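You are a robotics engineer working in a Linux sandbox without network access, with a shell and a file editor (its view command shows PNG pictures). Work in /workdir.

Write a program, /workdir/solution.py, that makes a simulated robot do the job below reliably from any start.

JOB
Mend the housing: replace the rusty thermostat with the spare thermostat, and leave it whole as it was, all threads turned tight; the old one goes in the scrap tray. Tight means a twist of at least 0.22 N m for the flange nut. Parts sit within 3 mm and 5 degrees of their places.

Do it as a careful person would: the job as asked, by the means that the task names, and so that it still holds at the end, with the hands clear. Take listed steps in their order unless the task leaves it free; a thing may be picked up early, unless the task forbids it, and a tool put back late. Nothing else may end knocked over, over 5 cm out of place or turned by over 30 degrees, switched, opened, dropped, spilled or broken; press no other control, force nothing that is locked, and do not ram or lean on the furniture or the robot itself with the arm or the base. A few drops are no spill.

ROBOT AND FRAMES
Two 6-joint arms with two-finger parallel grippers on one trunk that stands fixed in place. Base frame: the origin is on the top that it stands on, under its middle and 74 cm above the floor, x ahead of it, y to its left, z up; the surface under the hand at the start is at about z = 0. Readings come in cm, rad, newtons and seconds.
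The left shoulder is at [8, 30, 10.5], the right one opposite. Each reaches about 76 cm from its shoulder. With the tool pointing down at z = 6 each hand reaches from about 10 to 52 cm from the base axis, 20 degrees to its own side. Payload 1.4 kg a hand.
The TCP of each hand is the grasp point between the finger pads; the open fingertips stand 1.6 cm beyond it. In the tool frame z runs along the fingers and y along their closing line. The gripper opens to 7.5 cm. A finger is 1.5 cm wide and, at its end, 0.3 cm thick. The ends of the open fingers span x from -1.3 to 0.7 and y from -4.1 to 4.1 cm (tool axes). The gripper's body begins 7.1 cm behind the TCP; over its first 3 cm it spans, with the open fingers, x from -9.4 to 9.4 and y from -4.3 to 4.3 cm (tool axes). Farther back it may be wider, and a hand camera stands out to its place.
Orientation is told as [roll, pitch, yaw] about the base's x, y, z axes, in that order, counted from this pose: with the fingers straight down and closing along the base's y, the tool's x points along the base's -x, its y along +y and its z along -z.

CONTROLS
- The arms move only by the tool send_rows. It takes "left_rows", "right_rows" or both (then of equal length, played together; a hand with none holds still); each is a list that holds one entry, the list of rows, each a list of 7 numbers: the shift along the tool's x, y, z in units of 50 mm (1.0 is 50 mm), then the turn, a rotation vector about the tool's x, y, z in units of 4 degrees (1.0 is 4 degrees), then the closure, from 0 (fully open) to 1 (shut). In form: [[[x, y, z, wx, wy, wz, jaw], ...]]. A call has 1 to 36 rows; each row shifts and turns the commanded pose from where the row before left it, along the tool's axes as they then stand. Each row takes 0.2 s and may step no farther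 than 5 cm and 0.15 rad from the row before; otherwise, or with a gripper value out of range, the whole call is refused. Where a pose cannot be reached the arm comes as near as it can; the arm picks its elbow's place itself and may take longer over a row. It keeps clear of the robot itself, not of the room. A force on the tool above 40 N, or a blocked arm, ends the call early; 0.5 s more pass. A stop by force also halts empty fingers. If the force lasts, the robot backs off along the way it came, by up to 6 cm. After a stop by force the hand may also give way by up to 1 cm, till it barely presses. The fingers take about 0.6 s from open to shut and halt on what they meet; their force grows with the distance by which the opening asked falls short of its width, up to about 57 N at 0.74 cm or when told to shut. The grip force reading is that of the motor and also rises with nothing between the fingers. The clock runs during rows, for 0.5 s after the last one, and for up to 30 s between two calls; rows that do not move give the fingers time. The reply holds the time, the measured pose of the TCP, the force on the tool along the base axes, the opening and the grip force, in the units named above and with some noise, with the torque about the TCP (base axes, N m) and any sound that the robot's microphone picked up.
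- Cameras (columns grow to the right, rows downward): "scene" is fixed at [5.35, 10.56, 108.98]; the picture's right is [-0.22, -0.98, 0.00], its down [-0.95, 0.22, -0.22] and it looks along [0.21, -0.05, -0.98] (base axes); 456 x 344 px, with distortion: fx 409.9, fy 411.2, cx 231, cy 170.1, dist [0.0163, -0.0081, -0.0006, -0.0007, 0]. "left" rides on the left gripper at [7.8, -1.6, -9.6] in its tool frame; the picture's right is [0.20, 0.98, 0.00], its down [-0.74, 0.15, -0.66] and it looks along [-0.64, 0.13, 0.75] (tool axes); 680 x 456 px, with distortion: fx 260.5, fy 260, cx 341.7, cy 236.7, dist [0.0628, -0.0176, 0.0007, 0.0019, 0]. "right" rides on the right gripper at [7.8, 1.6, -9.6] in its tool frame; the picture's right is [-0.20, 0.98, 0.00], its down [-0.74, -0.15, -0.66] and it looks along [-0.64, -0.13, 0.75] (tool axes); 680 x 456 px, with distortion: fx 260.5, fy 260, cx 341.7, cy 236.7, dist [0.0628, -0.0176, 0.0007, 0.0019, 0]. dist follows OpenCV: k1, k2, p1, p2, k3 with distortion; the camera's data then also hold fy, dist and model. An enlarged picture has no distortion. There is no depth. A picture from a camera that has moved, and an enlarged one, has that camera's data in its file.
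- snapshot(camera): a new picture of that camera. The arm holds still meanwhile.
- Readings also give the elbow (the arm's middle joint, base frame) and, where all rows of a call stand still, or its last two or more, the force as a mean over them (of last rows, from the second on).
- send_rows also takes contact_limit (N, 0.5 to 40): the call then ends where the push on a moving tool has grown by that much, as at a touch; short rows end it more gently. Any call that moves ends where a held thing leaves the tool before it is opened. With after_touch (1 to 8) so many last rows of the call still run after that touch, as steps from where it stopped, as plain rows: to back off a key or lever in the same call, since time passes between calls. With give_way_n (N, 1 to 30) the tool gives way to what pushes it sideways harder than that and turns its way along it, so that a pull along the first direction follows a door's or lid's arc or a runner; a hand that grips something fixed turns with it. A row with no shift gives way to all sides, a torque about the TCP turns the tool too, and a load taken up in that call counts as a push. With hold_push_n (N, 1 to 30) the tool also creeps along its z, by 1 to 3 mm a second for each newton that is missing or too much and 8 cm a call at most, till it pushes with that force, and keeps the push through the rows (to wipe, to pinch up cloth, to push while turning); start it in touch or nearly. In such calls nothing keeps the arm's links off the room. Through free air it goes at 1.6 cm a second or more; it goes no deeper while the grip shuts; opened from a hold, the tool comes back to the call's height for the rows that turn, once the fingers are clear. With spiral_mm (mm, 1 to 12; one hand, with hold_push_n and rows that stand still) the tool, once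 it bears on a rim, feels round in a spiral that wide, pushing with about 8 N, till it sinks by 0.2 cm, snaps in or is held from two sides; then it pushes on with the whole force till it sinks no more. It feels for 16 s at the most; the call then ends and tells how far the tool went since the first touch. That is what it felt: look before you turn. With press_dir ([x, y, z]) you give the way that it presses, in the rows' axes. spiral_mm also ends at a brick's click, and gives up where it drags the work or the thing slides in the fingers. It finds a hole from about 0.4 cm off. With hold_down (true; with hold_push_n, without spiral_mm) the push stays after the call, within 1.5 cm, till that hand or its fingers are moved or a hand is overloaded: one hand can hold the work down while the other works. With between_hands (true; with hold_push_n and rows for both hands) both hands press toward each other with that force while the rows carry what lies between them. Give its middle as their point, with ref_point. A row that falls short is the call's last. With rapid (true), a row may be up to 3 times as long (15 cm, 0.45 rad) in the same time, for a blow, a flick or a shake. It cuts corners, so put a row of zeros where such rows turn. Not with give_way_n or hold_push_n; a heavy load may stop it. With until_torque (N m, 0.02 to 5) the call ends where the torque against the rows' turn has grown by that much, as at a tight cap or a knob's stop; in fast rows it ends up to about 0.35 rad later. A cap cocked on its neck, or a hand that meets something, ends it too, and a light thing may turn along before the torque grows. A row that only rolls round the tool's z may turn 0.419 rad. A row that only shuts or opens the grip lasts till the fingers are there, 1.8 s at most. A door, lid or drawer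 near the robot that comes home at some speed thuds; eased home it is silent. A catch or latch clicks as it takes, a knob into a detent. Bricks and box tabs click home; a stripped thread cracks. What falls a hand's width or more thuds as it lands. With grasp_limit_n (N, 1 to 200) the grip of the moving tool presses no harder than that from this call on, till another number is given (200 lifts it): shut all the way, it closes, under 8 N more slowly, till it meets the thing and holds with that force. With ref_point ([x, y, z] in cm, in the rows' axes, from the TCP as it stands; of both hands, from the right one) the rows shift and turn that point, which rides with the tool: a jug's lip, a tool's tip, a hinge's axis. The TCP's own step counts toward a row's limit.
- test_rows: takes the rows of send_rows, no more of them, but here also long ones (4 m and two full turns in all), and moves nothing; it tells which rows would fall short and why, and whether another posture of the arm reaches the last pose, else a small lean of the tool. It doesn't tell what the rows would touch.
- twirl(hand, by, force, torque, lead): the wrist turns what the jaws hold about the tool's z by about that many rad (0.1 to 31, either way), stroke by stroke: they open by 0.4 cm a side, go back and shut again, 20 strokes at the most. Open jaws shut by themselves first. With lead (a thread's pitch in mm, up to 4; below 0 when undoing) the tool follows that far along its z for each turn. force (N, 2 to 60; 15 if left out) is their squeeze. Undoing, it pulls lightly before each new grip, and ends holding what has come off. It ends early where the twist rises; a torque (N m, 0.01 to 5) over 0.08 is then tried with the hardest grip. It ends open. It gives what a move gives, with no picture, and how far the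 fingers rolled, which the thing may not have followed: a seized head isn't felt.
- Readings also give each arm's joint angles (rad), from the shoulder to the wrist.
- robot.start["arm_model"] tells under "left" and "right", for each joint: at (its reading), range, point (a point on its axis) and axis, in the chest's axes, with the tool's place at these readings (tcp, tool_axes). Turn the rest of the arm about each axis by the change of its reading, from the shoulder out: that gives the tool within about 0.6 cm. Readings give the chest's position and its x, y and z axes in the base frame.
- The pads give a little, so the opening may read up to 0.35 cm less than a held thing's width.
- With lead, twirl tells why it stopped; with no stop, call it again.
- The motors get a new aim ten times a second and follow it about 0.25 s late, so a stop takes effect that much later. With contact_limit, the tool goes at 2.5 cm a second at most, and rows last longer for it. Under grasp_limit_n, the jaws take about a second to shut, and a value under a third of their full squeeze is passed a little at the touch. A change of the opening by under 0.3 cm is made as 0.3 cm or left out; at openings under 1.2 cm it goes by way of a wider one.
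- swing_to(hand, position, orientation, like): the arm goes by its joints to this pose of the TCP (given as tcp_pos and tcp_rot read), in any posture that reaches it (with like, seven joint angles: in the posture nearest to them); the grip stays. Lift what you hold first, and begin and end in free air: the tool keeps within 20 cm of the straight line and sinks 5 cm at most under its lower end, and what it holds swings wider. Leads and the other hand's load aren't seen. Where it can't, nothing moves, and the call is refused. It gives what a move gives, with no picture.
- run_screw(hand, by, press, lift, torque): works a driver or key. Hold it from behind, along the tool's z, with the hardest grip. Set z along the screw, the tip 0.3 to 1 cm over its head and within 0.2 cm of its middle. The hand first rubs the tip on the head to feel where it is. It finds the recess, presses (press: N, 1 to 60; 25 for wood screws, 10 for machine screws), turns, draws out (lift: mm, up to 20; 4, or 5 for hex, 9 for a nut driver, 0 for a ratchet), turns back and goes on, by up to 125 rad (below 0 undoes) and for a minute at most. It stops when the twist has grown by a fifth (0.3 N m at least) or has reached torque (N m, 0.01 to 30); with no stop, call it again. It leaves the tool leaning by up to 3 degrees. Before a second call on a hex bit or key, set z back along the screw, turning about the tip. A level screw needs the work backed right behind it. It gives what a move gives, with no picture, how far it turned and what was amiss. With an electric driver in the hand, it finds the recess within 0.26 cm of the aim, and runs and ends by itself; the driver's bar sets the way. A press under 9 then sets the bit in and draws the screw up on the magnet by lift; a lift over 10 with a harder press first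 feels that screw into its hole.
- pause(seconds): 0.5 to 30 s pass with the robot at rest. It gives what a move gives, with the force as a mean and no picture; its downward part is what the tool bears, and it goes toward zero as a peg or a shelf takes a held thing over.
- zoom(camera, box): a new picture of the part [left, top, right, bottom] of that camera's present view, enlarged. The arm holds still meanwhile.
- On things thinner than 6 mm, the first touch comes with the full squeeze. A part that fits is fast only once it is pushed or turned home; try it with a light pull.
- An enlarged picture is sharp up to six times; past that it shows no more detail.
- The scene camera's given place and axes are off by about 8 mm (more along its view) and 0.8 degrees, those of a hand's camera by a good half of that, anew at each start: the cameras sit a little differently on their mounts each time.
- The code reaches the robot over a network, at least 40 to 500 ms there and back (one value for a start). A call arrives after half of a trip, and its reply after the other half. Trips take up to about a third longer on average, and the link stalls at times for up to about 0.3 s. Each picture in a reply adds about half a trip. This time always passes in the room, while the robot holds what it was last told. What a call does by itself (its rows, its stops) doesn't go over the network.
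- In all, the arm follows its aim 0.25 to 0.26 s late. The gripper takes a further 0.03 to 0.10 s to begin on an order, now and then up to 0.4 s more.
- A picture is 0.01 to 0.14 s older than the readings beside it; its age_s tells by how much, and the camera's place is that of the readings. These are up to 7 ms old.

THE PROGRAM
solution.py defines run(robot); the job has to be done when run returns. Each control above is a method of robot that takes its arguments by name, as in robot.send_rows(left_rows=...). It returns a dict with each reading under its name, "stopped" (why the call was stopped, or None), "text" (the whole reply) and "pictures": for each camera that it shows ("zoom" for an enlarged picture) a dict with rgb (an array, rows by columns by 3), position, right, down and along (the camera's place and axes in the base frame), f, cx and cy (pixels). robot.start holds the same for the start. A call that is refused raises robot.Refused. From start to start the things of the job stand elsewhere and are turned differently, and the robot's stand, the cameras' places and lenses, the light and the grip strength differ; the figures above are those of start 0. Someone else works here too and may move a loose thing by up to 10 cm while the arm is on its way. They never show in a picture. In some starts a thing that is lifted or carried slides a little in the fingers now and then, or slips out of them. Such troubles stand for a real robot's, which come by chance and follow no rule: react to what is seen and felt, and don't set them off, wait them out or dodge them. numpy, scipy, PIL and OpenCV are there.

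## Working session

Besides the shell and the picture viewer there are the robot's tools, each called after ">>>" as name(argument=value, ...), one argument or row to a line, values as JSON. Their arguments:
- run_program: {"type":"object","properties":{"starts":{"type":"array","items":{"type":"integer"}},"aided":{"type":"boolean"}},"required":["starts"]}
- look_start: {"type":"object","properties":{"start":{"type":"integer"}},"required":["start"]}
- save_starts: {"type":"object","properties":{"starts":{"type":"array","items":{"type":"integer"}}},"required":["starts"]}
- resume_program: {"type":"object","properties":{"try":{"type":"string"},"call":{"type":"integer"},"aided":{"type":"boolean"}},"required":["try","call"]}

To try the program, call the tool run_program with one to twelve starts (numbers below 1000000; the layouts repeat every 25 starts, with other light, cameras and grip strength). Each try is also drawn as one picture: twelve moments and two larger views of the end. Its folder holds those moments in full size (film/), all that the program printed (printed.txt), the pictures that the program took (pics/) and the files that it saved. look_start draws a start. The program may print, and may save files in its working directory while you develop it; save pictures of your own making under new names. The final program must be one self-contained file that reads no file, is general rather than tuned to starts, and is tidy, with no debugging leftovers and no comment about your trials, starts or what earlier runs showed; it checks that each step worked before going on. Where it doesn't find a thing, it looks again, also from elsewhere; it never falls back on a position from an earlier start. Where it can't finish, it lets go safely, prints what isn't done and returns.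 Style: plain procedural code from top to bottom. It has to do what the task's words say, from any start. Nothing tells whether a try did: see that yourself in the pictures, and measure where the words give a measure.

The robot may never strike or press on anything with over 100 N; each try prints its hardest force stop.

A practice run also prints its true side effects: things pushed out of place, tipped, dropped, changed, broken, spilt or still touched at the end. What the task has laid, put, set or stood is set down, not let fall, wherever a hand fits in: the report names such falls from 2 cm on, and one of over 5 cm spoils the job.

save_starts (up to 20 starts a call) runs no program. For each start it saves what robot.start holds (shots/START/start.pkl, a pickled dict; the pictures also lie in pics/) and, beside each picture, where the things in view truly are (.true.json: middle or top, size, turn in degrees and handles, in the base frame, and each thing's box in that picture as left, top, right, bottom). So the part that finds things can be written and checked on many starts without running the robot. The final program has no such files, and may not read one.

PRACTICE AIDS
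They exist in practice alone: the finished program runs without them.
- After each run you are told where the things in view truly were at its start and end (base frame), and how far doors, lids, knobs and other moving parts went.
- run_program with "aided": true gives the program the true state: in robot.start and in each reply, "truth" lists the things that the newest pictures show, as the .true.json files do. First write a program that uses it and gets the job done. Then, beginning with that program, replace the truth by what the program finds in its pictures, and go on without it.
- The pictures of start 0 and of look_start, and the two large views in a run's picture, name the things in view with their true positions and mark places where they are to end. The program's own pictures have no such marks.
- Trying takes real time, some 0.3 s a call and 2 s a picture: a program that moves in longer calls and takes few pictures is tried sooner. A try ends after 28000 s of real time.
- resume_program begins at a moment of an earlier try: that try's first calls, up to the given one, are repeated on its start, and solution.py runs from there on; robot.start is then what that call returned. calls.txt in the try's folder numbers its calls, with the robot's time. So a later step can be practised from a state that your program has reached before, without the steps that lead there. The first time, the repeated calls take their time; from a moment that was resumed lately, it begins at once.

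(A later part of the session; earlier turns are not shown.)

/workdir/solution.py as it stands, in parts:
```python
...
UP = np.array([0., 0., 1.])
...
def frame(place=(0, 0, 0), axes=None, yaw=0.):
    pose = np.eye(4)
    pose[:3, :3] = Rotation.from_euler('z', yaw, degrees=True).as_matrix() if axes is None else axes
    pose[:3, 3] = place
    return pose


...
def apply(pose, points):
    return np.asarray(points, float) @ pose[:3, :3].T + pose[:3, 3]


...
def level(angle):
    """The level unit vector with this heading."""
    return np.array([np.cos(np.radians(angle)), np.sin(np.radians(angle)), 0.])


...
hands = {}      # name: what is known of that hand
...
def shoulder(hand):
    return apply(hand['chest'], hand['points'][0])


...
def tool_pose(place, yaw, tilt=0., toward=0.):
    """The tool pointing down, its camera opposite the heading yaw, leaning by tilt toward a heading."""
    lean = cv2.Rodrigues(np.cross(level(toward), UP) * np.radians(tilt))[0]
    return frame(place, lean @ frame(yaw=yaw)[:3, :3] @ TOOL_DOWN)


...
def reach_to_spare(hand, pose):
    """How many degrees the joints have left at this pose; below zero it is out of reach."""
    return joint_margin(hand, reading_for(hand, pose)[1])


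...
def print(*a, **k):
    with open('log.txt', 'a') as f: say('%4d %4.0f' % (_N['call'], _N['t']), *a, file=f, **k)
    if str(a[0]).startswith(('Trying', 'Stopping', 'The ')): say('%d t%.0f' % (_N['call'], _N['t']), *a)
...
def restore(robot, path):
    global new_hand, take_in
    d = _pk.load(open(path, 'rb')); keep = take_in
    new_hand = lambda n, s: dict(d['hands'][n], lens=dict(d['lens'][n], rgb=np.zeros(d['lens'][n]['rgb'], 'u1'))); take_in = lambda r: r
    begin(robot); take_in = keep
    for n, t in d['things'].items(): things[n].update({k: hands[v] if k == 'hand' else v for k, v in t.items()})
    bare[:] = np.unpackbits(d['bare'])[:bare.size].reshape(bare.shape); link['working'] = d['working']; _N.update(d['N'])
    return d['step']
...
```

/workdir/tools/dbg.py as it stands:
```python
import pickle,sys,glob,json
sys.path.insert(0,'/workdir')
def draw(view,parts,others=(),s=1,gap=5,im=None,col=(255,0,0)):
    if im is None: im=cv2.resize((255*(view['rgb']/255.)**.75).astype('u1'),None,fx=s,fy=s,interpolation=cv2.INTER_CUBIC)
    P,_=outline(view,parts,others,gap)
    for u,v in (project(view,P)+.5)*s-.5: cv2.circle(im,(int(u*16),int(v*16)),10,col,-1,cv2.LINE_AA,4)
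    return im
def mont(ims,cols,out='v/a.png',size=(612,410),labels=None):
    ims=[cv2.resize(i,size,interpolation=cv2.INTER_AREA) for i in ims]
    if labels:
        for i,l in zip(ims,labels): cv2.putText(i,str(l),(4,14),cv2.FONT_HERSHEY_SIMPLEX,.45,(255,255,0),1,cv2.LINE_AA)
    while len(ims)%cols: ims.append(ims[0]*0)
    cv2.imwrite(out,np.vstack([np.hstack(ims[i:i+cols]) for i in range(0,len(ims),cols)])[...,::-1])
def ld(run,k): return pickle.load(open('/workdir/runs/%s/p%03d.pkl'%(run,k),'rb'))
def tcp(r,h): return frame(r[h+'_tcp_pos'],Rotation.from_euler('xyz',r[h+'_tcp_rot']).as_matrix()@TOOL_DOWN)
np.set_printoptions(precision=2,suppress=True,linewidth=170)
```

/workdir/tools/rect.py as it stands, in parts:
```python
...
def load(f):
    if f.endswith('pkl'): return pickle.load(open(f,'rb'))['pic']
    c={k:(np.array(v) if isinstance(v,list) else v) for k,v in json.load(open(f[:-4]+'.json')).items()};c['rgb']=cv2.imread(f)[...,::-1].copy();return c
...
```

View /workdir/v/a.png

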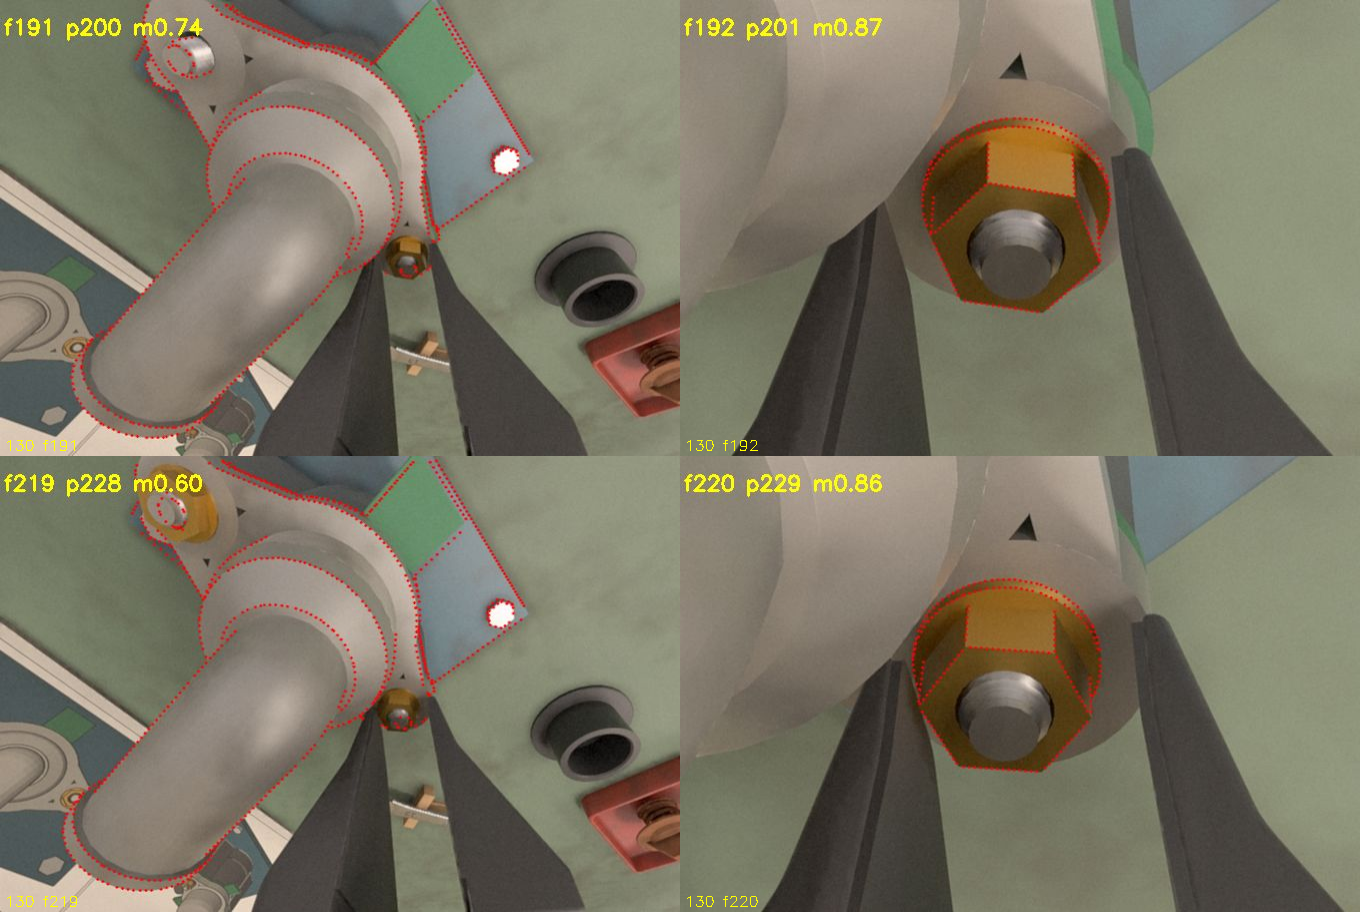

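```bash
cd /workdir && sed -n '478,576p' runs/025_start130/log.txt | cut -c1-140 | grep -v "^.\{10\} move"
```

```text
 896 1565 CHECK pick
 899 1573 travel r [  0.06 -13.45   7.08] yaw 8.2 tilt 0.4 F [-2.2  0.  -1.1] T [ 0.01 -0.01 -0.04] w 2.42
 900 1573   loc right True f193 m0.69 [ 0.17  0.15 -0.05] [ 0.3 -0.2  0.1]
 901 1573   meas right nut True f194 m0.93 [ 0.03 -0.02  0.01] [ 0.1 -0.1  0.1] -> [  0.04 -13.55   0.08] yaw 8.3 tilt 0.3
 903 1578 move r [  0.29 -13.54   3.4 ] yaw 8.2 tilt 0.4 F [-0.2  0.   0.2] T [ 0.01 -0.05  0.01] w 2.42
 904 1578   meas right nut True f195 m0.89 [-0.01 -0.03 -0.02] [ 0.   0.1 -0. ] -> [  0.04 -13.57   0.06] yaw 8.2 tilt 0.3
 907 1582 move r [  0.21 -13.55   1.85] yaw 8.2 tilt 0.5 F [-1.3 -0.2  0. ] T [ 0.01 -0.05 -0.03] w 2.42
 908 1582   meas right nut True f196 m0.90 [-0.04 -0.02  0.02] [ 0.1 -0.1  0.1] -> [ -0.   -13.6    0.08] yaw 8.4 tilt 0.4
 909 1584 move r [  0.16 -13.59   1.89] yaw 8.7 tilt 0.5 F [-0.1 -0.1  0.4] T [-0.02 -0.01 -0.03] w 2.42
 911 1587 move r [  0.16 -13.58   2.66] yaw 8.9 tilt 0.7 F [-0.4  0.  -1.7] T [ 0.02 -0.04  0.02] w 1.22
 912 1587   meas right nut True f197 m0.90 [ 0.02 -0.04  0.01] [-0.   0.4  0.6] -> [  0.02 -13.6    0.86] yaw 9.2 tilt 0.6
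 912 1587 pick r [  0.19 -13.6    2.66] yaw 9.0 tilt 0.7 F [-0.4  0.  -1.7] T [ 0.02 -0.04  0.02] w 1.22
 912 1587 plan right nut right tool [  0.19 -13.6    2.66] yaw 9.0 tilt 0.7 goal [ 33.44 -15.24   8.63] -35 True 0.0s
 912 1587 CHECK insert
 914 1593 travel r [ 0.06 -4.41 11.31] yaw -32.1 tilt 0.3 F [2.2 0.8 0.8] T [-0.03  0.01  0.03] w 1.22
 915 1593   loc right True f198 m0.73 [ 0.01 -0.05 -0.04] [-0.3  0.   0.1]
 916 1593   meas right nut True f199 m0.83 [ 0. -0.  0.] [ 0.   0.1 -0.1] -> [-0.06 -4.39  9.47] yaw -32.0 tilt 0.6
 917 1596 move r [ 0.14 -4.42 10.92] yaw -32.1 tilt 0.0 F [2.6 1.3 1.5] T [-0.05  0.02  0.03] w 1.22
 918 1596   loc right True f200 m0.73 [ 0.01  0.   -0.02] [-0.1  0.2  0.1]
 919 1596   meas right nut True f201 m0.81 [-0.  0. -0.] [0.1 0.  0.1] -> [ 0.02 -4.34  9.09] yaw -31.9 tilt 0.0
 919 1596 line_up r [ 0.15 -4.42 10.89] yaw -32.1 tilt 0.0 F [2.6 1.3 1.5] T [-0.05  0.02  0.03] w 1.22
 921 1600   loc right True f202 m0.74 [0.04 0.03 0.01] [-0.  0. -0.]
 922 1600   meas right nut True f203 m0.81 [-0.    0.   -0.01] [ 0.4  0.4 -0.1] -> [ 0.07 -4.34  8.59] yaw -32.1 tilt 0.0
 924 1602   loc right True f204 m0.75 [ 0.06  0.01 -0.03] [ 0.   0.2 -0.1]
 925 1602   meas right nut True f205 m0.82 [-0.01  0.04  0.01] [ 0.4  0.7 -0.1] -> [ 0.06 -4.31  8.6 ] yaw -32.1 tilt 0.8
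 925 1602 insert r [ 0.17 -4.38 10.4 ] yaw -32.0 tilt 1.0 F [ 6.1 -0.2  4.6] T [0.02 0.19 0.05] w 1.22
 927 1610 turn to -92 z8.60 r [-0.11 -4.42 10.43] yaw -91.6 tilt 0.4 F [5.1 0.8 4.6] T [-0.11  0.23  0.08] w 1.22
 930 1617 turn to -92 z8.58 r [-0.11 -4.47 10.38] yaw -91.7 tilt 0.0 F [ 2.9 -0.1  3.5] T [-0.08  0.05  0.  ] w 1.2
 933 1623 turn to -92 z8.56 r [-0.07 -4.49 10.44] yaw -91.8 tilt 0.1 F [5.  0.7 4.3] T [-0.05  0.12  0.06] w 1.2
 936 1630 turn to -92 z8.54 r [-0.11 -4.44 10.37] yaw -91.7 tilt 0.2 F [-3.6 -2.  -0.7] T [ 0.05 -0.16  0.09] w 1.2
 938 1633 lifts_off False r [-0.09 -4.43 10.39] yaw -91.7 tilt 0.2 F [ 1.4 -1.3  3.4] T [0.02 0.02 0.05] w 1.2
 938 1633 CHECK tighten
 941 1640 turn to -92 z8.52 r [-0.08 -4.47 10.37] yaw -92.0 tilt 0.3 F [4.3 1.8 4.8] T [-0.2   0.22  0.06] w 1.2
 944 1648 turn to -92 z8.50 r [-0.09 -4.42 10.35] yaw -91.7 tilt 0.5 F [3.4 0.4 2.4] T [-0.16  0.08  0.06] w 1.2
 947 1656 turn to -92 z8.48 r [-0.09 -4.42 10.38] yaw -91.5 tilt 0.4 F [1.8 0.  0.8] T [-0.02  0.05  0.08] w 1.2
 950 1664 turn to -92 z8.45 r [-0.07 -4.35 10.34] yaw -91.8 tilt 0.1 F [6.8 1.8 2. ] T [-0.11  0.24  0.05] w 1.2
 953 1671 turn to -92 z8.43 r [-0.05 -4.44 10.37] yaw -92.0 tilt 0.4 F [3.9 1.2 1.8] T [-0.01  0.14  0.08] w 1.2
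 956 1679 turn to -92 z8.41 r [-0.08 -4.45 10.31] yaw -91.5 tilt 0.4 F [0.8 0.7 2. ] T [-0.03  0.06  0.08] w 1.2
 959 1683   loc right True f206 m0.62 [ 0.11  0.02 -0.01] [-0.  -0.1 -0. ]
 960 1683   meas right nut True f207 m0.81 [ 0.09 -0.09 -0.01] [ 0.4  0.4 -0. ] -> [ 0.09 -4.39  8.4 ] yaw -91.5 tilt 0.6
 963 1691 turn to -92 z8.38 r [-0.02 -4.39 10.27] yaw -91.7 tilt 0.3 F [7.1 0.7 2. ] T [0.14 0.17 0.06] w 1.2
 966 1698 turn to -92 z8.36 r [-0.04 -4.42 10.25] yaw -91.7 tilt 0.3 F [-3.8 -0.9  0.1] T [-0.1  -0.15  0.07] w 1.2
 969 1706 turn to -92 z8.34 r [-0.03 -4.41 10.2 ] yaw -91.8 tilt 0.3 F [2.7 1.  2.9] T [-0.08  0.05  0.06] w 1.2
 972 1713 turn to -92 z8.32 r [-0.03 -4.53 10.19] yaw -91.9 tilt 0.1 F [3.2 0.6 2. ] T [-0.13 -0.05  0.07] w 1.2
 975 1721 turn to -92 z8.30 r [-0.04 -4.41 10.17] yaw -91.6 tilt 0.2 F [ 4.  -0.9  0.4] T [-0.05 -0.05  0.06] w 1.2
 978 1729 turn to -92 z8.28 r [-0.01 -4.43 10.2 ] yaw -92.0 tilt 0.0 F [3.5 1.4 2.1] T [-0.1   0.07  0.05] w 1.2
 981 1732   loc right True f208 m0.61 [ 0.01  0.09 -0.02] [-0.1  0.1  0.1]
 982 1732   meas right nut True f209 m0.78 [ 0.08 -0.12 -0.  ] [0.5 0.4 0.1] -> [ 0.09 -4.42  8.28] yaw -92.0 tilt 0.7
 985 1740 turn to -92 z8.25 r [-0.07 -4.49 10.15] yaw -92.0 tilt 0.1 F [3.8 1.3 1.8] T [-0.11  0.09  0.09] w 1.2
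 988 1748 turn to -92 z8.23 r [-0.06 -4.47 10.18] yaw -92.1 tilt 0.2 F [5.6 0.2 2.3] T [0.01 0.06 0.07] w 1.2
 991 1756 turn to -92 z8.21 r [-0.08 -4.4  10.17] yaw -91.9 tilt 0.1 F [3.9 0.2 1.9] T [-0.19  0.19  0.09] w 1.2
 994 1764 turn to -92 z8.19 r [-0.09 -4.45 10.12] yaw -91.7 tilt 0.3 F [ 0.2 -0.7  0.7] T [-0.05 -0.03  0.07] w 1.2
 997 1772 turn to -92 z8.17 r [-0.09 -4.43 10.1 ] yaw -91.7 tilt 0.3 F [4.1 0.7 1.8] T [-0.06  0.07  0.06] w 1.2
1000 1780 turn to -92 z8.15 r [-0.07 -4.43 10.02] yaw -91.9 tilt 0.5 F [3.7 1.7 1.2] T [ 0.    0.09 -0.01] w 1.2
1003 1784   loc right True f210 m0.59 [0.06 0.02 0.01] [-0.  -0.  -0.1]
1004 1784   meas right nut True f211 m0.79 [ 0.08 -0.14  0.01] [ 0.5  0.5 -0. ] -> [ 0.09 -4.44  8.16] yaw -91.9 tilt 0.7
1007 1792 turn to -92 z8.14 r [-0.05 -4.46 10.05] yaw -91.8 tilt 0.3 F [ 4.8 -1.   1.7] T [0.1  0.15 0.08] w 1.2
1010 1799 turn to -92 z8.12 r [-0.06 -4.44  9.97] yaw -91.7 tilt 0.5 F [2.1 0.3 0.8] T [-0.02  0.06  0.02] w 1.2
1013 1807 turn to -92 z8.10 r [-0.06 -4.58 10.  ] yaw -91.8 tilt 0.1 F [4.6 1.7 2.9] T [-0.22  0.1   0.09] w 1.2
1016 1815 turn to -92 z8.08 r [-0.08 -4.42  9.98] yaw -91.5 tilt 0.3 F [ 2.4 -0.5  0.5] T [-0.08 -0.1   0.07] w 1.2
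1019 1822 turn to -92 z8.06 r [-0.05 -4.46  9.93] yaw -92.0 tilt 0.3 F [4.5 0.5 1.4] T [-0.06  0.1   0.03] w 1.2
1022 1830 turn to -92 z8.04 r [-0.11 -4.45  9.97] yaw -91.9 tilt 0.1 F [-3.5 -2.6 -0.1] T [0.12 0.02 0.01] w 1.2
1025 1834   loc right True f212 m0.57 [ 0.07  0.   -0.03] [-0.1 -0.  -0.1]
1026 1834   meas right nut True f213 m0.79 [ 0.08 -0.15 -0.01] [ 0.5  0.5 -0.1] -> [ 0.09 -4.45  8.03] yaw -92.0 tilt 0.7
1029 1841 turn to -92 z8.01 r [-0.03 -4.49  9.89] yaw -92.0 tilt 0.3 F [2.8 0.6 1.6] T [-0.14 -0.01  0.05] w 1.2
1032 1849 turn to -92 z7.99 r [-0.04 -4.45  9.88] yaw -91.4 tilt 0.3 F [ 2.3 -0.1  0.8] T [-0.05 -0.26  0.08] w 1.2
1035 1856 turn to -92 z7.97 r [-0.06 -4.44  9.88] yaw -92.0 tilt 0.1 F [ 0.5 -1.8  1. ] T [ 0.15 -0.12  0.11] w 1.2
1038 1870 turn to -92 z7.95 r [-0.05 -4.44  9.8 ] yaw -91.9 tilt 0.2 F [ 5.9 -0.1  2.7] T [0.01 0.11 0.1 ] w 1.2
1041 1884 turn to -92 z7.93 r [-0.03 -4.45  9.71] yaw -91.6 tilt 0.3 F [2.  0.1 3. ] T [0.07 0.04 0.03] w 1.2
1044 1895 turn to -92 z7.91 r [-0.07 -4.44  9.8 ] yaw -91.9 tilt 0.2 F [ 2.2 -0.9 -0.8] T [ 0.01 -0.09  0.06] w 1.2
1047 1899   loc right True f214 m0.57 [ 0.01  0.1  -0.03] [0.1 0.1 0.2]
1048 1899   meas right nut True f215 m0.75 [ 0.08 -0.14 -0.01] [0.5 0.6 0.1] -> [ 0.08 -4.44  7.89] yaw -91.8 tilt 0.8
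1051 1912 turn to -92 z7.87 r [-0.08 -4.47  9.71] yaw -91.3 tilt 0.1 F [ 1.8 -0.7  2.4] T [0.   0.   0.07] w 1.2
1054 1923 STOP stopped in row 17 (right hand): the torque grew by the amount asked; the commanded pose is now the measured one []
1054 1923 turn to -92 z7.86 r [ 0.09 -4.66  9.69] yaw -68.8 tilt 0.5 F [-0.9 -0.2  0.2] T [ 0.03  0.01 -0.02] w 1.2
1055 1924 turn to -70 z7.86 r [ 0.05 -4.6   9.69] yaw -68.9 tilt 0.4 F [-2.3 -2.4 -1.4] T [-0.01 -0.08  0.14] w 1.2
1056 1926 turn to -72 z7.86 r [ 0.09 -4.66  9.68] yaw -70.0 tilt 0.4 F [1.9 0.  1.2] T [-0.1   0.09  0.19] w 1.2
1057 1927 turn to -73 z7.86 r [ 0.04 -4.6   9.69] yaw -71.3 tilt 0.4 F [ 0.1 -2.1 -0.5] T [ 0.08 -0.22  0.31] w 1.2
1062 1934 twist_at_rest 0.198 r [ 0.04 -4.59  9.69] yaw -71.6 tilt 0.4 F [ 1.  -1.  -0.1] T [ 0.08 -0.14  0.18] w 1.2
1063 1935 turn to -75 z7.86 r [ 0.04 -4.61  9.69] yaw -72.5 tilt 0.5 F [1.8 0.1 2.2] T [-0.04 -0.1   0.22] w 1.2
1064 1936 turn to -76 z7.86 r [ 0.04 -4.61  9.69] yaw -73.9 tilt 0.5 F [ 1.5 -1.3  0. ] T [-0.05 -0.04  0.23] w 1.2
1065 1937 turn to -78 z7.86 r [ 0.04 -4.61  9.7 ] yaw -75.5 tilt 0.5 F [ 2.3 -0.6  0.3] T [-0.1  -0.2   0.27] w 1.2
1066 1939 turn to -79 z7.86 r [ 0.05 -4.62  9.7 ] yaw -76.9 tilt 0.5 F [-0.4 -0.8 -0.9] T [-0.09 -0.15  0.43] w 1.2
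1071 1946 twist_at_rest 0.246 r [ 0.02 -4.6   9.69] yaw -77.3 tilt 0.6 F [ 1.8 -0.6  1.5] T [-0.03 -0.12  0.23] w 1.2
1072 1947 turn to -81 z7.86 r [-0.01 -4.62  9.67] yaw -78.2 tilt 0.5 F [-1.  -2.4 -0.9] T [0.04 0.17 0.33] w 1.22
1077 1954 twist_at_rest 0.264 r [ 0.01 -4.61  9.68] yaw -78.6 tilt 0.5 F [ 1.  -1.5 -0.2] T [-0.03 -0.18  0.26] w 1.2
1078 1955 turn to -82 z7.86 r [ 0.01 -4.59  9.7 ] yaw -79.6 tilt 0.4 F [ 7.5 -0.2  2.1] T [-0.01  0.15  0.52] w 1.22
1083 1962 twist_at_rest 0.272 r [ 0.   -4.6   9.68] yaw -80.2 tilt 0.4 F [ 1.4 -1.   1.8] T [-0.02  0.07  0.25] w 1.22
1084 1963 turn to -84 z7.86 r [-0.02 -4.62  9.67] yaw -81.1 tilt 0.5 F [ 1.6 -2.3  1.3] T [ 0.07 -0.07  0.36] w 1.22
1089 1970 twist_at_rest 0.298 r [-0.02 -4.62  9.67] yaw -81.6 tilt 0.5 F [ 1.9 -0.3  0.9] T [-0.14 -0.11  0.27] w 1.22
1090 1971 turn to -85 z7.85 r [ 0.01 -4.6   9.69] yaw -82.5 tilt 0.6 F [6.4 1.1 2.7] T [-0.13  0.18  0.48] w 1.22
1095 1978 twist_at_rest 0.302 r [-0.01 -4.61  9.67] yaw -83.2 tilt 0.5 F [ 2.  -1.6  2.1] T [0.04 0.1  0.26] w 1.22
1096 1980 turn to -87 z7.85 r [-0.02 -4.65  9.67] yaw -83.6 tilt 0.5 F [ 0.7 -0.4 -0.3] T [-0.03 -0.16  0.36] w 1.22
1101 1986 twist_at_rest 0.31 r [-0.02 -4.64  9.67] yaw -84.2 tilt 0.4 F [ 0.6 -0.2 -0.3] T [-0.13 -0.22  0.3 ] w 1.22
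1102 1988 turn to -88 z7.85 r [-0.02 -4.66  9.67] yaw -85.2 tilt 0.7 F [2.8 0.2 1.4] T [-0.16  0.01  0.42] w 1.22
1107 1994 twist_at_rest 0.354 r [-0.01 -4.65  9.67] yaw -85.9 tilt 0.7 F [ 2.2 -1.3  0.3] T [0.06 0.06 0.32] w 1.22
1110 1998   loc right True f216 m0.53 [ 0.05  0.02 -0.04] [-0.1  0.1 -0.4]
1111 1998   meas right nut True f217 m0.88 [ 0.09 -0.14 -0.02] [0.6 0.7 1.8] -> [ 0.09 -4.44  7.84] yaw -83.4 tilt 0.9
1112 2002 tighten r [ 0.08 -4.45 11.95] yaw -32.1 tilt 0.7 F [ 0.  -0.5 -1.4] T [-0.05 -0.08 -0.01] w 2.03
```

```bash
cd /workdir/runs && for r in 025_start1*; do echo "== $r"; awk '/STEP refit_nut/{n++; print "  step", n} n>=1 && /meas (left|right) nut/{l[n]=$0; if(!(n in f)) f[n]=$0} END{for(i=1;i<=n;i++){ split(f[i],a,"->"); split(l[i],b,"->"); if(i>2) print "   ",i,"first",a[2]; print "   ",i,"last ",b[2]}}' $r/log.txt | grep -v step; done
```

```text
== 025_start125
    1 last   [-0.01  4.28  7.94] yaw 69.2 tilt 0.4
    2 last   [ 0.   -4.29  7.89] yaw -88.1 tilt 0.3
    3 first  [-0.02  4.28  7.93] yaw 69.3 tilt 0.4
    3 last   [-0.04  4.27  7.94] yaw 65.6 tilt 0.3
    4 first  [ 0.   -4.29  7.9 ] yaw -88.0 tilt 0.3
    4 last   [ 0.01 -4.29  7.89] yaw -91.5 tilt 0.2
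== 025_start126
    1 last   [-0.    4.29  7.89] yaw 69.9 tilt 0.5
    2 last   [ 0.03 -4.3   7.87] yaw -85.6 tilt 0.4
    3 first  [-0.02  4.27  7.9 ] yaw 70.3 tilt 0.5
    3 last   [-0.02  4.27  7.9 ] yaw 69.0 tilt 0.6
    4 first  [ 0.03 -4.3   7.86] yaw -85.5 tilt 0.4
    4 last   [ 0.03 -4.31  7.85] yaw -87.7 tilt 0.5
== 025_start127
    1 last   [-0.02  4.29  7.92] yaw 70.9 tilt 0.3
    2 last   [ 0.05 -4.29  7.88] yaw -84.3 tilt 0.4
    3 first  [-0.02  4.27  7.92] yaw 71.1 tilt 0.4
    3 last   [-0.02  4.28  7.91] yaw 68.2 tilt 0.4
    4 first  [ 0.05 -4.29  7.88] yaw -84.1 tilt 0.5
    4 last   [ 0.04 -4.28  7.9 ] yaw -86.8 tilt 0.4
== 025_start128
    1 last   [0.01 4.3  7.91] yaw 69.0 tilt 0.4
    2 last   [ 0.09 -4.33  7.84] yaw -88.3 tilt 0.5
    3 first  [-0.01  4.25  7.9 ] yaw 69.8 tilt 0.5
    3 last   [-0.04  4.23  7.93] yaw 67.5 tilt 0.5
    4 first  [ 0.1  -4.37  7.83] yaw -88.0 tilt 0.5
    4 last   [ 0.07 -4.36  7.83] yaw -91.8 tilt 0.5
== 025_start129
    1 last   [-0.04  4.31  7.9 ] yaw 68.7 tilt 0.3
    2 last   [ 0.   -4.27  7.91] yaw -91.8 tilt 0.2
    3 first  [-0.05  4.3   7.9 ] yaw 68.8 tilt 0.4
    3 last   [-0.01  4.36  7.92] yaw 66.9 tilt 0.2
    4 first  [ 0.01 -4.27  7.91] yaw -91.7 tilt 0.1
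    4 last   [ 0.01 -4.23  7.91] yaw -94.9 tilt 0.2
== 025_start130
    1 last   [-0.    4.23  7.92] yaw 68.1 tilt 0.6
    2 last   [ 0.09 -4.44  7.84] yaw -83.4 tilt 0.9
    3 first  [0.07 4.12 7.97] yaw 74.7 tilt 0.9
    3 last   [0.07 4.12 7.97] yaw 121.1 tilt 1.0
    4 first  [ 0.1  -4.46  7.81] yaw -83.0 tilt 0.8
    4 last   [ 0.09 -4.45  7.85] yaw -85.8 tilt 0.9
== 025_start131
    1 last   [-0.02  4.32  7.87] yaw 69.9 tilt 0.6
    2 last   [ 0.02 -4.29  7.84] yaw -86.2 tilt 0.4
    3 first  [-0.03  4.3   7.87] yaw 70.0 tilt 0.6
    3 last   [0.01 4.31 7.87] yaw 67.1 tilt 0.5
    4 first  [ 0.03 -4.29  7.85] yaw -86.1 tilt 0.5
    4 last   [ 0.02 -4.28  7.85] yaw -88.2 tilt 0.4
== 025_start132
    1 last   [0.   4.28 7.91] yaw 68.9 tilt 0.5
    2 last   [ 0.04 -4.39  7.81] yaw -82.0 tilt 0.5
    3 first  [-0.05  4.15  7.94] yaw 93.8 tilt 0.5
    3 last   [-0.07  4.2   7.92] yaw 69.4 tilt 0.6
    4 first  [ 0.04 -4.39  7.8 ] yaw -81.8 tilt 0.4
    4 last   [ 0.03 -4.4   7.81] yaw -84.4 tilt 0.5
== 025_start133
    1 last   [-0.01  4.34  7.89] yaw 68.7 tilt 0.6
    2 last   [ 0.   -4.4   7.84] yaw -82.4 tilt 0.7
    3 first  [-0.04  4.19  7.92] yaw 70.6 tilt 0.7
    3 last   [-0.03  4.16  7.93] yaw 69.0 tilt 0.5
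    4 first  [ 0.04 -4.4   7.82] yaw -82.3 tilt 0.6
    4 last   [ 0.02 -4.4   7.81] yaw -84.4 tilt 0.6
== 025_start134
    1 last   [-0.07  4.3   7.9 ] yaw 70.3 tilt 0.1
    2 last   [-0.03 -4.29  7.91] yaw -101.4 tilt 0.1
    3 first  [-0.09  4.29  7.92] yaw 70.4 tilt 0.2
    3 last   [-0.08  4.3   7.92] yaw 67.6 tilt 0.1
    4 first  [-0.03 -4.28  7.92] yaw -101.2 tilt 0.1
    4 last   [-0.08 -4.28  7.93] yaw -104.8 tilt 0.2
== 025_start135
    1 last   [-0.04  4.31  7.92] yaw 68.5 tilt 0.4
    2 last   [ 0.01 -4.26  7.92] yaw -102.1 tilt 0.2
    3 first  [-0.05  4.32  7.88] yaw 68.7 tilt 0.4
    3 last   [-0.05  4.31  7.91] yaw 66.5 tilt 0.4
    4 first  [ 0.01 -4.26  7.93] yaw -102.1 tilt 0.1
    4 last   [ 0.01 -4.26  7.93] yaw -104.9 tilt 0.1
== 025_start136
    1 last   [-11.81  11.24   0.89] yaw 22.5 tilt 0.0
```

```bash
cd /workdir && cat tools/load.py; cat tools/fake.py | head -80; cat tools/ed.py; sed -n '1,8p' runs/025_start125/calls.txt; grep -n "STOP" runs/025_start1*/log.txt | grep -v "torque grew" | sed 's/.*start\([0-9]*\)\/log.txt:[0-9]*:/\1/' | sed 's/short by.*//' | awk '{$2="";$3=""; print}' | sed 's/row [0-9]*//g' | sort | uniq -c
```

```text
import glob,pickle
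for f in sorted(glob.glob('/workdir/src/[a-y]_*.py')):exec(compile(open(f).read(),f,'exec'))
exec(open('/workdir/tools/dbg.py').read())
"""A kinematic stand-in for the robot, to catch slips in the code before a real try."""
import pickle,json,glob,sys,os,numpy as np
from scipy.spatial.transform import Rotation as Rot
D=np.diag([-1.,1,-1])
class Fake:
    Refused=ValueError
    def __init__(s,n):
        s.start=pickle.load(open('/workdir/shots/%d/start.pkl'%n,'rb'));T={}
        for f in glob.glob('/workdir/shots/%d/pics/*.true.json'%n):
            for t in json.load(open(f))['things']:T[t['name']]=t
        s.T=T;s.P={};s.M={};s.w={'left':7.5,'right':7.5};s.t=0;s.torque=0
        for h in s.w:
            P=np.eye(4);P[:3,3]=s.start[h+'_tcp_pos'];P[:3,:3]=Rot.from_euler('xyz',s.start[h+'_tcp_rot']).as_matrix()@D;s.P[h]=P
            c=s.start['pictures'][h];C=np.eye(4);C[:3,:]=np.c_[c['right'],c['down'],c['along'],c['position']];s.M[h]=np.linalg.inv(P)@C
    def send_rows(s,**k):
        for h in s.w:
            for r in k.get(h+'_rows',[[]])[0]:
                r=np.array(r);assert np.linalg.norm(r[:3])<=1 and np.radians(np.linalg.norm(r[3:6])*4)<=.15 and 0<=r[6]<=1
                T=np.eye(4);T[:3,3]=r[:3]*5;T[:3,:3]=Rot.from_rotvec(np.radians(r[3:6]*4)).as_matrix();s.P[h]=s.P[h]@T;s.w[h]=max(1.2,7.5*(1-r[6]));s.t+=.2
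        s.t+=.8;o=dict(t=round(s.t,1),stopped=None,text='')
        for h in s.w:o.update({h+'_tcp_pos':s.P[h][:3,3],h+'_tcp_rot':Rot.from_matrix(s.P[h][:3,:3]@D).as_euler('xyz'),h+'_width':s.w[h],h+'_contact_force':[0,0,0],h+'_torque':[0,0,.5],h+'_joint angles':np.insert(G['joints_for'](G['hands'][h],s.P[h]),2,0)})
        if 'until_torque' in k and any(t['on']=='housing' and t['pose'][2,3]<7.8 and t.get('hand') and np.linalg.norm(t['hand']['pose'][:2,3]-G['pose_of'](n)[:2,3])<1 for n,t in G['things'].items()):o['stopped']='torque'
        return o
    def swing_to(s,hand,position,orientation,like=None):
        P=np.eye(4);P[:3,3]=position;P[:3,:3]=Rot.from_euler('xyz',orientation).as_matrix()@D;s.P[hand]=P
        return s.send_rows()
    def pause(s,seconds):return s.send_rows()
    def zoom(s,camera,box):
        c=dict(s.start['pictures'][camera])
        if camera!='scene':C=s.P[camera]@s.M[camera];c.update(right=C[:3,0],down=C[:3,1],along=C[:3,2],position=C[:3,3])
        return dict(pictures=dict(zoom=c))
if __name__=='__main__':
    os.makedirs('/tmp/fake/'+sys.argv[1],exist_ok=True);os.chdir('/tmp/fake/'+sys.argv[1]);os.system('rm -f *')
    G={};exec(compile(open('/workdir/solution.py').read(),'solution.py','exec'),G);R=Fake(int(sys.argv[1]));frame=G['frame']
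    G['fit']=lambda shots,pose,sigma,starts=60:(pose,.8)
    G['has_load']=lambda h,n:True
    G['_pk']=type('x',(),dict(dump=staticmethod(lambda *a:0)))
    def spot(h,v,n):
        k={'housing':'green gasket','tray':'scrap tray'}.get(n,n);t=R.T.get(k) or dict(centre=np.array(R.T['green gasket']['centre'])+(-8,-20,0),yaw=-90)
        return frame(np.array(t['centre'])*[1,1,0],yaw=t['yaw']+90*(n in('housing','gasket rest')))
    G['spot']=spot;B=G['BENCH'];free=(np.abs(B[...,1])<46)&(B[...,0]>12)&(B[...,0]<44)
    for t in R.T.values():
        if 'centre' in t:free&=(np.abs(G['apply'](np.linalg.inv(frame(t['centre'],yaw=t['yaw'])),B)[...,:2])>np.array(t['size'][:2])/2).any(-1)
    G['from_above']=lambda *a:dict(bench=free,any=free)
    _l=G['lifts_off'];G['lifts_off']=lambda h,n:G['height_of'](n)>8.585 and _l(h,n)
    G['press_down']=lambda h,t:G['move'](h,t,.1)
    G['LAG']*=0
    G['run'](R)
def sub(path,old,new):
    path='/workdir/'+path;s=open(path).read(); assert s.count(old)==1,(path,old,s.count(old)); open(path,'w').write(s.replace(old,new))
def between(path,a,b,new):
    path='/workdir/'+path;s=open(path).read(); i=s.index(a); j=s.index(b,i+1) if b else len(s); open(path,'w').write(s[:i]+new+s[j:])
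1 2.2 s send_rows
2 3.8 s send_rows
3 4.2 s zoom
4 5.7 s send_rows
5 6.1 s zoom
6 7.6 s send_rows
7 8.0 s zoom
8 11.4 s send_rows
      2 125   STOP None ['right hand out of reach, approached as far as the arm can:  (: joint 4 at its end (1 is at the shoulder);
     13 125   STOP None ['right hand out of reach, approached as far as the arm can:  (: the arm would meet the other arm;
      1 125   STOP stopped in  (left hand): the held thing left the tool; the commanded pose is now the measured one []
      1 127   STOP None ['right hand out of reach, approached as far as the arm can:  (: joint 4 at its end (1 is at the shoulder);
      1 136   STOP None ['right hand out of reach, approached as far as the arm can:  (: joint 4 at its end (1 is at the shoulder);
      1 136   STOP stopped in  (right hand): the held thing left the tool; the commanded pose is now the measured one []
```

```bash
cd /tmp && cat > t1.py <<'E'
import types
exec(open('/workdir/solution.py').read()); print=say
import glob
restore(types.SimpleNamespace(start=None), sorted(glob.glob('/workdir/runs/025_start125/s05*.pkl'))[0])
h=hands['right']
print(np.degrees(h['ranges']).round(), h['points'], h['axes'].round(2), h['tool'], h['zero'])
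for z in (2.,4.5):
  for d in (14,18,22,28,34,40,46):
    out=[]
    for toward in (0,45,90,135,180):
        best=-1
        for tilt in range(0,50,2):
            if reach_to_spare(h, tool_pose(shoulder(h)*[1,1,0]+d*level(30)+z*UP, 30, tilt, 30+toward))>1.5: best=tilt
        out.append(best)
    print(z,d,out)
print(tool_pose((0,0,0),0,30,0)[:3,2])
E
python3 t1.py
```

```text
[[-148.  173.]
 [ -88.  118.]
 [   2.  175.]
 [ -88.   88.]
 [   2.  178.]
 [-118.  118.]] [[  6.   -30.    -4.09]
 [  8.   -29.98   0.  ]
 [ 19.79 -29.89  23.63]
 [ 44.96 -29.7   25.3 ]
 [ 48.68 -29.67  17.79]
 [ 44.63 -29.68  14.38]] [[ 0.    0.    1.  ]
 [-0.01  1.    0.  ]
 [-0.01  1.    0.  ]
 [-0.01  1.    0.  ]
 [-1.   -0.01  0.03]
 [-0.03  0.01 -1.  ]] [[ -1.    -0.02  -0.03  39.85]
 [ -0.02   1.     0.01 -29.67]
 [  0.03   0.01  -1.     1.42]
 [  0.     0.     0.     1.  ]] [ 0.01  0.46  1.28  1.43  1.56 -0.01]
2.0 14 [48, 48, 48, 48, 48]
2.0 18 [48, 48, 48, 48, 48]
2.0 22 [48, 48, 48, 48, 44]
2.0 28 [48, 48, 48, 44, 32]
2.0 34 [48, 48, 48, 32, 22]
2.0 40 [48, 48, 48, 18, 12]
2.0 46 [48, 48, 46, 4, 2]
4.5 14 [48, 48, 48, 48, 48]
4.5 18 [48, 48, 48, 48, 46]
4.5 22 [48, 48, 48, 48, 38]
4.5 28 [48, 48, 48, 38, 28]
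4.5 34 [48, 48, 48, 26, 18]
4.5 40 [48, 48, 48, 14, 10]
4.5 46 [48, 48, 32, 0, 0]
[ 0.5   0.   -0.87]
```

```bash
cd /tmp && sed -n '/STEP bring (.old/,/ 515 /p' /workdir/runs/025_start125/log.txt | cut -c1-200 | grep -v "meas\|loc" | head -24; cat > t2.py <<'E'
import types,pickle
exec(open('/workdir/solution.py').read()); print=say
import glob
restore(types.SimpleNamespace(start=None), sorted(glob.glob('/workdir/runs/025_start125/s05*.pkl'))[0])
def chain(hand,q):
    pose, points = hand['chest'], []
    for axis, point, angle in zip(hand['axes'], hand['points'], q - hand['zero']):
        points.append(apply(pose, point))
        turn = cv2.Rodrigues(axis * angle)[0]
        pose = pose @ frame(point - turn @ point, turn)
    return np.array(points+[(pose@hand['tool'])[:3,3]])
for f in sorted(glob.glob('/workdir/runs/025_start125/p*.pkl')):
    d=pickle.load(open(f,'rb'))
    r=d['hands']['right']
    if r['pose'][1,3]>15:
        print(f[-8:]);print(chain(r,r['q']).round(1).tolist()); l=d['hands']['left']; print(chain(l,l['q']).round(1).tolist()); print(apply(r['pose'],[(9.4,0,-8.6),(-9.4,0,-8.6)]).round(1).tolist(),apply(l['pose'],[(9.4,0,-8.6),(-9.4,0,-8.6)]).round(1).tolist())
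E
python3 t2.py; ls /workdir/runs/025_start125/film
```

```text
 470  872 CHECK STEP bring ('old thermostat',)
 470  872 plan old thermostat right tool [ 0.   -0.55  8.86] yaw 90.0 tilt 20.0 goal [23.62 18.83  0.52] 63 True 5.4s
 470  872 CHECK pick
 473  887 travel r [-0.05 -0.55 11.26] yaw 90.1 tilt 19.9 F [-0.5 -0.7  0.8] T [0.   0.02 0.  ] w 2.44
 477  891 move r [-0.03 -0.48 10.41] yaw 89.6 tilt 19.3 F [1.8 0.5 0.6] T [0.05 0.03 0.  ] w 2.44
 482  897 move r [ 0.03 -0.49  8.88] yaw 89.8 tilt 19.2 F [-2.6 -0.5 -1. ] T [-0.01  0.   -0.03] w 2.44
 485  900 move r [ 0.06 -0.47  8.88] yaw 89.9 tilt 19.2 F [-0.3  0.7  2.4] T [-0.1   0.07 -0.07] w 2.44
 487  904 move r [ 0.09 -0.55 12.41] yaw 89.8 tilt 19.0 F [-0.9  0.2 -1.7] T [-0.03 -0.05  0.01] w 0.95
 488  904 pick r [ 0.02 -0.62 12.43] yaw 89.6 tilt 18.9 F [-0.9  0.2 -1.7] T [-0.03 -0.05  0.01] w 0.95
 488  904 plan old thermostat right tool [ 0.02 -0.62 12.43] yaw 89.6 tilt 18.9 goal [23.62 18.83  0.52] 83 True 0.6s
 488  904 CHECK set_down
 492  915 travel r [-7.05 28.76 10.85] yaw 76.5 tilt 22.7 F [ 0.9  1.7 -0.4] T [0.   0.   0.02] w 0.95
 499  927 STOP None ['right hand out of reach, approached as far as the arm can: row 2 (row 2: the arm would meet the other arm; short by 0.9 cm and 0.017 rad)']
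 500  928 STOP None ['right hand out of reach, approached as far as the arm can: row 1 (row 1: the arm would meet the other arm; short by 1.1 cm and 0.052 rad)']
 501  929 STOP None ['right hand out of reach, approached as far as the arm can: row 1 (row 1: the arm would meet the other arm; short by 1.9 cm and 0.105 rad)']
 501  929 move r [-14.64  32.15   5.9 ] yaw 71.4 tilt 23.0 F [ 0.6 -2.3 -0.4] T [ 0.09 -0.02 -0.01] w 0.95
 503  931 STOP None ['right hand out of reach, approached as far as the arm can: row 1 (row 1: the arm would meet the other arm; short by 1.9 cm and 0.07 rad)']
 504  932 STOP None ['right hand out of reach, approached as far as the arm can: row 1 (row 1: the arm would meet the other arm; short by 2.1 cm and 0.14 rad)']
 505  934 STOP None ['right hand out of reach, approached as far as the arm can: row 1 (row 1: the arm would meet the other arm; short by 2.8 cm and 0.14 rad)']
 506  935 STOP None ['right hand out of reach, approached as far as the arm can: row 1 (row 1: the arm would meet the other arm; short by 1.7 cm and 0.07 rad)']
 507  936 STOP None ['right hand out of reach, approached as far as the arm can: row 1 (row 1: the arm would meet the other arm; short by 1.8 cm and 0.052 rad)']
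 508  938 STOP None ['right hand out of reach, approached as far as the arm can: row 1 (row 1: the arm would meet the other arm; short by 1.8 cm and 0.052 rad)']
 509  939 STOP None ['right hand out of reach, approached as far as the arm can: row 1 (row 1: the arm would meet the other arm; short by 1.8 cm and 0.052 rad)']
 509  939 move r [-14.65  32.17   5.92] yaw 71.4 tilt 23.0 F [ 0.6 -2.2 -1.1] T [ 0.03 -0.02  0.  ] w 0.95
p110.pkl
[[6.0, -30.0, 6.4], [6.8, -28.2, 10.5], [15.3, -8.0, 25.2], [24.4, 13.4, 35.1], [27.0, 19.4, 29.9], [26.0, 17.5, 25.1], [27.0, 18.5, 11.4]]
[[6.0, 30.0, 6.4], [7.9, 30.5, 10.5], [11.6, 31.5, 36.6], [35.7, 38.2, 40.1], [39.6, 39.3, 32.8], [35.9, 38.1, 29.2], [32.0, 36.4, 16.0]]
[[21.8, 6.6, 15.2], [24.0, 23.8, 22.4]] [[18.0, 34.3, 25.0], [35.6, 40.9, 25.0]]
p111.pkl
[[6.0, -30.0, 6.4], [6.8, -28.2, 10.5], [15.3, -8.0, 25.2], [24.4, 13.4, 35.1], [27.0, 19.4, 29.9], [26.0, 17.5, 25.1], [27.0, 18.5, 11.4]]
[[6.0, 30.0, 6.4], [7.9, 30.5, 10.5], [11.6, 31.5, 36.6], [35.7, 38.2, 40.1], [39.6, 39.3, 32.8], [35.9, 38.1, 29.2], [32.0, 36.4, 16.0]]
[[21.8, 6.6, 15.2], [24.0, 23.8, 22.4]] [[18.0, 34.3, 25.0], [35.6, 40.9, 25.0]]
p112.pkl
[[6.0, -30.0, 6.4], [4.2, -29.2, 10.5], [-5.7, -24.7, -13.6], [14.6, -33.9, -1.9], [7.1, -30.5, -0.3], [8.2, -27.5, -4.5], [5.6, -14.1, -2.7]]
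[[6.0, 30.0, 6.4], [7.9, 30.5, 10.5], [11.6, 31.5, 36.6], [35.7, 38.2, 40.1], [39.6, 39.3, 32.7], [35.9, 38.1, 29.2], [32.0, 36.4, 16.0]]
[[17.6, 8.4, 11.2], [20.2, 26.1, 16.9]] [[18.0, 34.3, 25.0], [35.6, 40.9, 25.0]]
p113.pkl
[[6.0, -30.0, 6.4], [4.2, -29.2, 10.5], [-5.7, -24.7, -13.6], [14.6, -33.9, -1.9], [7.1, -30.5, -0.3], [8.2, -27.5, -4.5], [5.6, -14.1, -2.7]]
[[6.0, 30.0, 6.4], [7.9, 30.5, 10.5], [11.6, 31.5, 36.6], [35.7, 38.2, 40.1], [39.6, 39.3, 32.8], [35.9, 38.1, 29.2], [32.0, 36.4, 16.0]]
[[17.4, 8.3, 11.4], [20.0, 26.0, 17.0]] [[18.1, 34.3, 25.0], [35.7, 40.9, 25.0]]
00_0s.png
01_48s.png
02_125s.png
03_201s.png
04_316s.png
05_598s.png
06_738s.png
07_1014s.png
08_1251s.png
09_1543s.png
10_2106s.png
11_2278s.png
```

```bash
cd /workdir && sed -n '/ 488 .*CHECK set_down/,/ 501 /p' runs/025_start125/log.txt | cut -c1-170; grep "spot tray" runs/025_start125/log.txt; python3 - <<'E'
import pickle,numpy as np
np.set_printoptions(precision=2,suppress=True)
for k in (110,111,112,113):
    d=pickle.load(open('/workdir/runs/025_start125/p%03d.pkl'%k,'rb'));h=d['hands']['right']
    print(k,np.degrees(h['q']),h['read'][:3,3],h['pose'][:3,3],d['things']['tray']['pose'][:3,3],d['things']['housing']['pose'][:3,3])
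E
```

```text
 488  904 CHECK set_down
 492  915 travel r [-7.05 28.76 10.85] yaw 76.5 tilt 22.7 F [ 0.9  1.7 -0.4] T [0.   0.   0.02] w 0.95
 493  915   meas tray True f101 m0.96 [-0.33  0.49  0.08] [-0.  -0.3  0.3] -> [-7.5  31.71  0.17] yaw 96.8 tilt 0.9
 494  915   meas old thermostat True f102 m0.68 [-0.    0.01 -0.01] [ 0.1  0.1 -0.3] -> [-6.89 29.58  5.52] yaw 75.9 tilt 3.3
 499  927 STOP None ['right hand out of reach, approached as far as the arm can: row 2 (row 2: the arm would meet the other arm; short by 0.9 cm and 0.017 rad)']
 500  928 STOP None ['right hand out of reach, approached as far as the arm can: row 1 (row 1: the arm would meet the other arm; short by 1.1 cm and 0.052 rad)']
 501  929 STOP None ['right hand out of reach, approached as far as the arm can: row 1 (row 1: the arm would meet the other arm; short by 1.9 cm and 0.105 rad)']
  24   27 spot tray f7-7 (array([23.17, 20.78,  0.09]), 103)
110 [ 67.02  56.2   24.43  75.82  87.57 -14.86] [27.03 18.48 11.35] [23.5  18.42 10.86] [23.17 20.78  0.09] [33.81 -9.43  0.  ]
111 [ 67.02  56.2   24.43  75.82  87.57 -14.86] [27.03 18.48 11.35] [23.5  18.42 10.86] [22.84 21.26  0.17] [33.81 -9.43  0.  ]
112 [515.66 515.66 515.66 515.66 515.66 515.66] [19.5  21.77  6.59] [20.63 19.6   5.99] [22.84 21.26  0.17] [33.81 -9.43  0.  ]
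113 [515.66 515.66 515.66 515.66 515.66 515.66] [19.29 21.64  6.69] [20.42 19.47  6.08] [22.84 21.26  0.17] [33.81 -9.43  0.  ]
```

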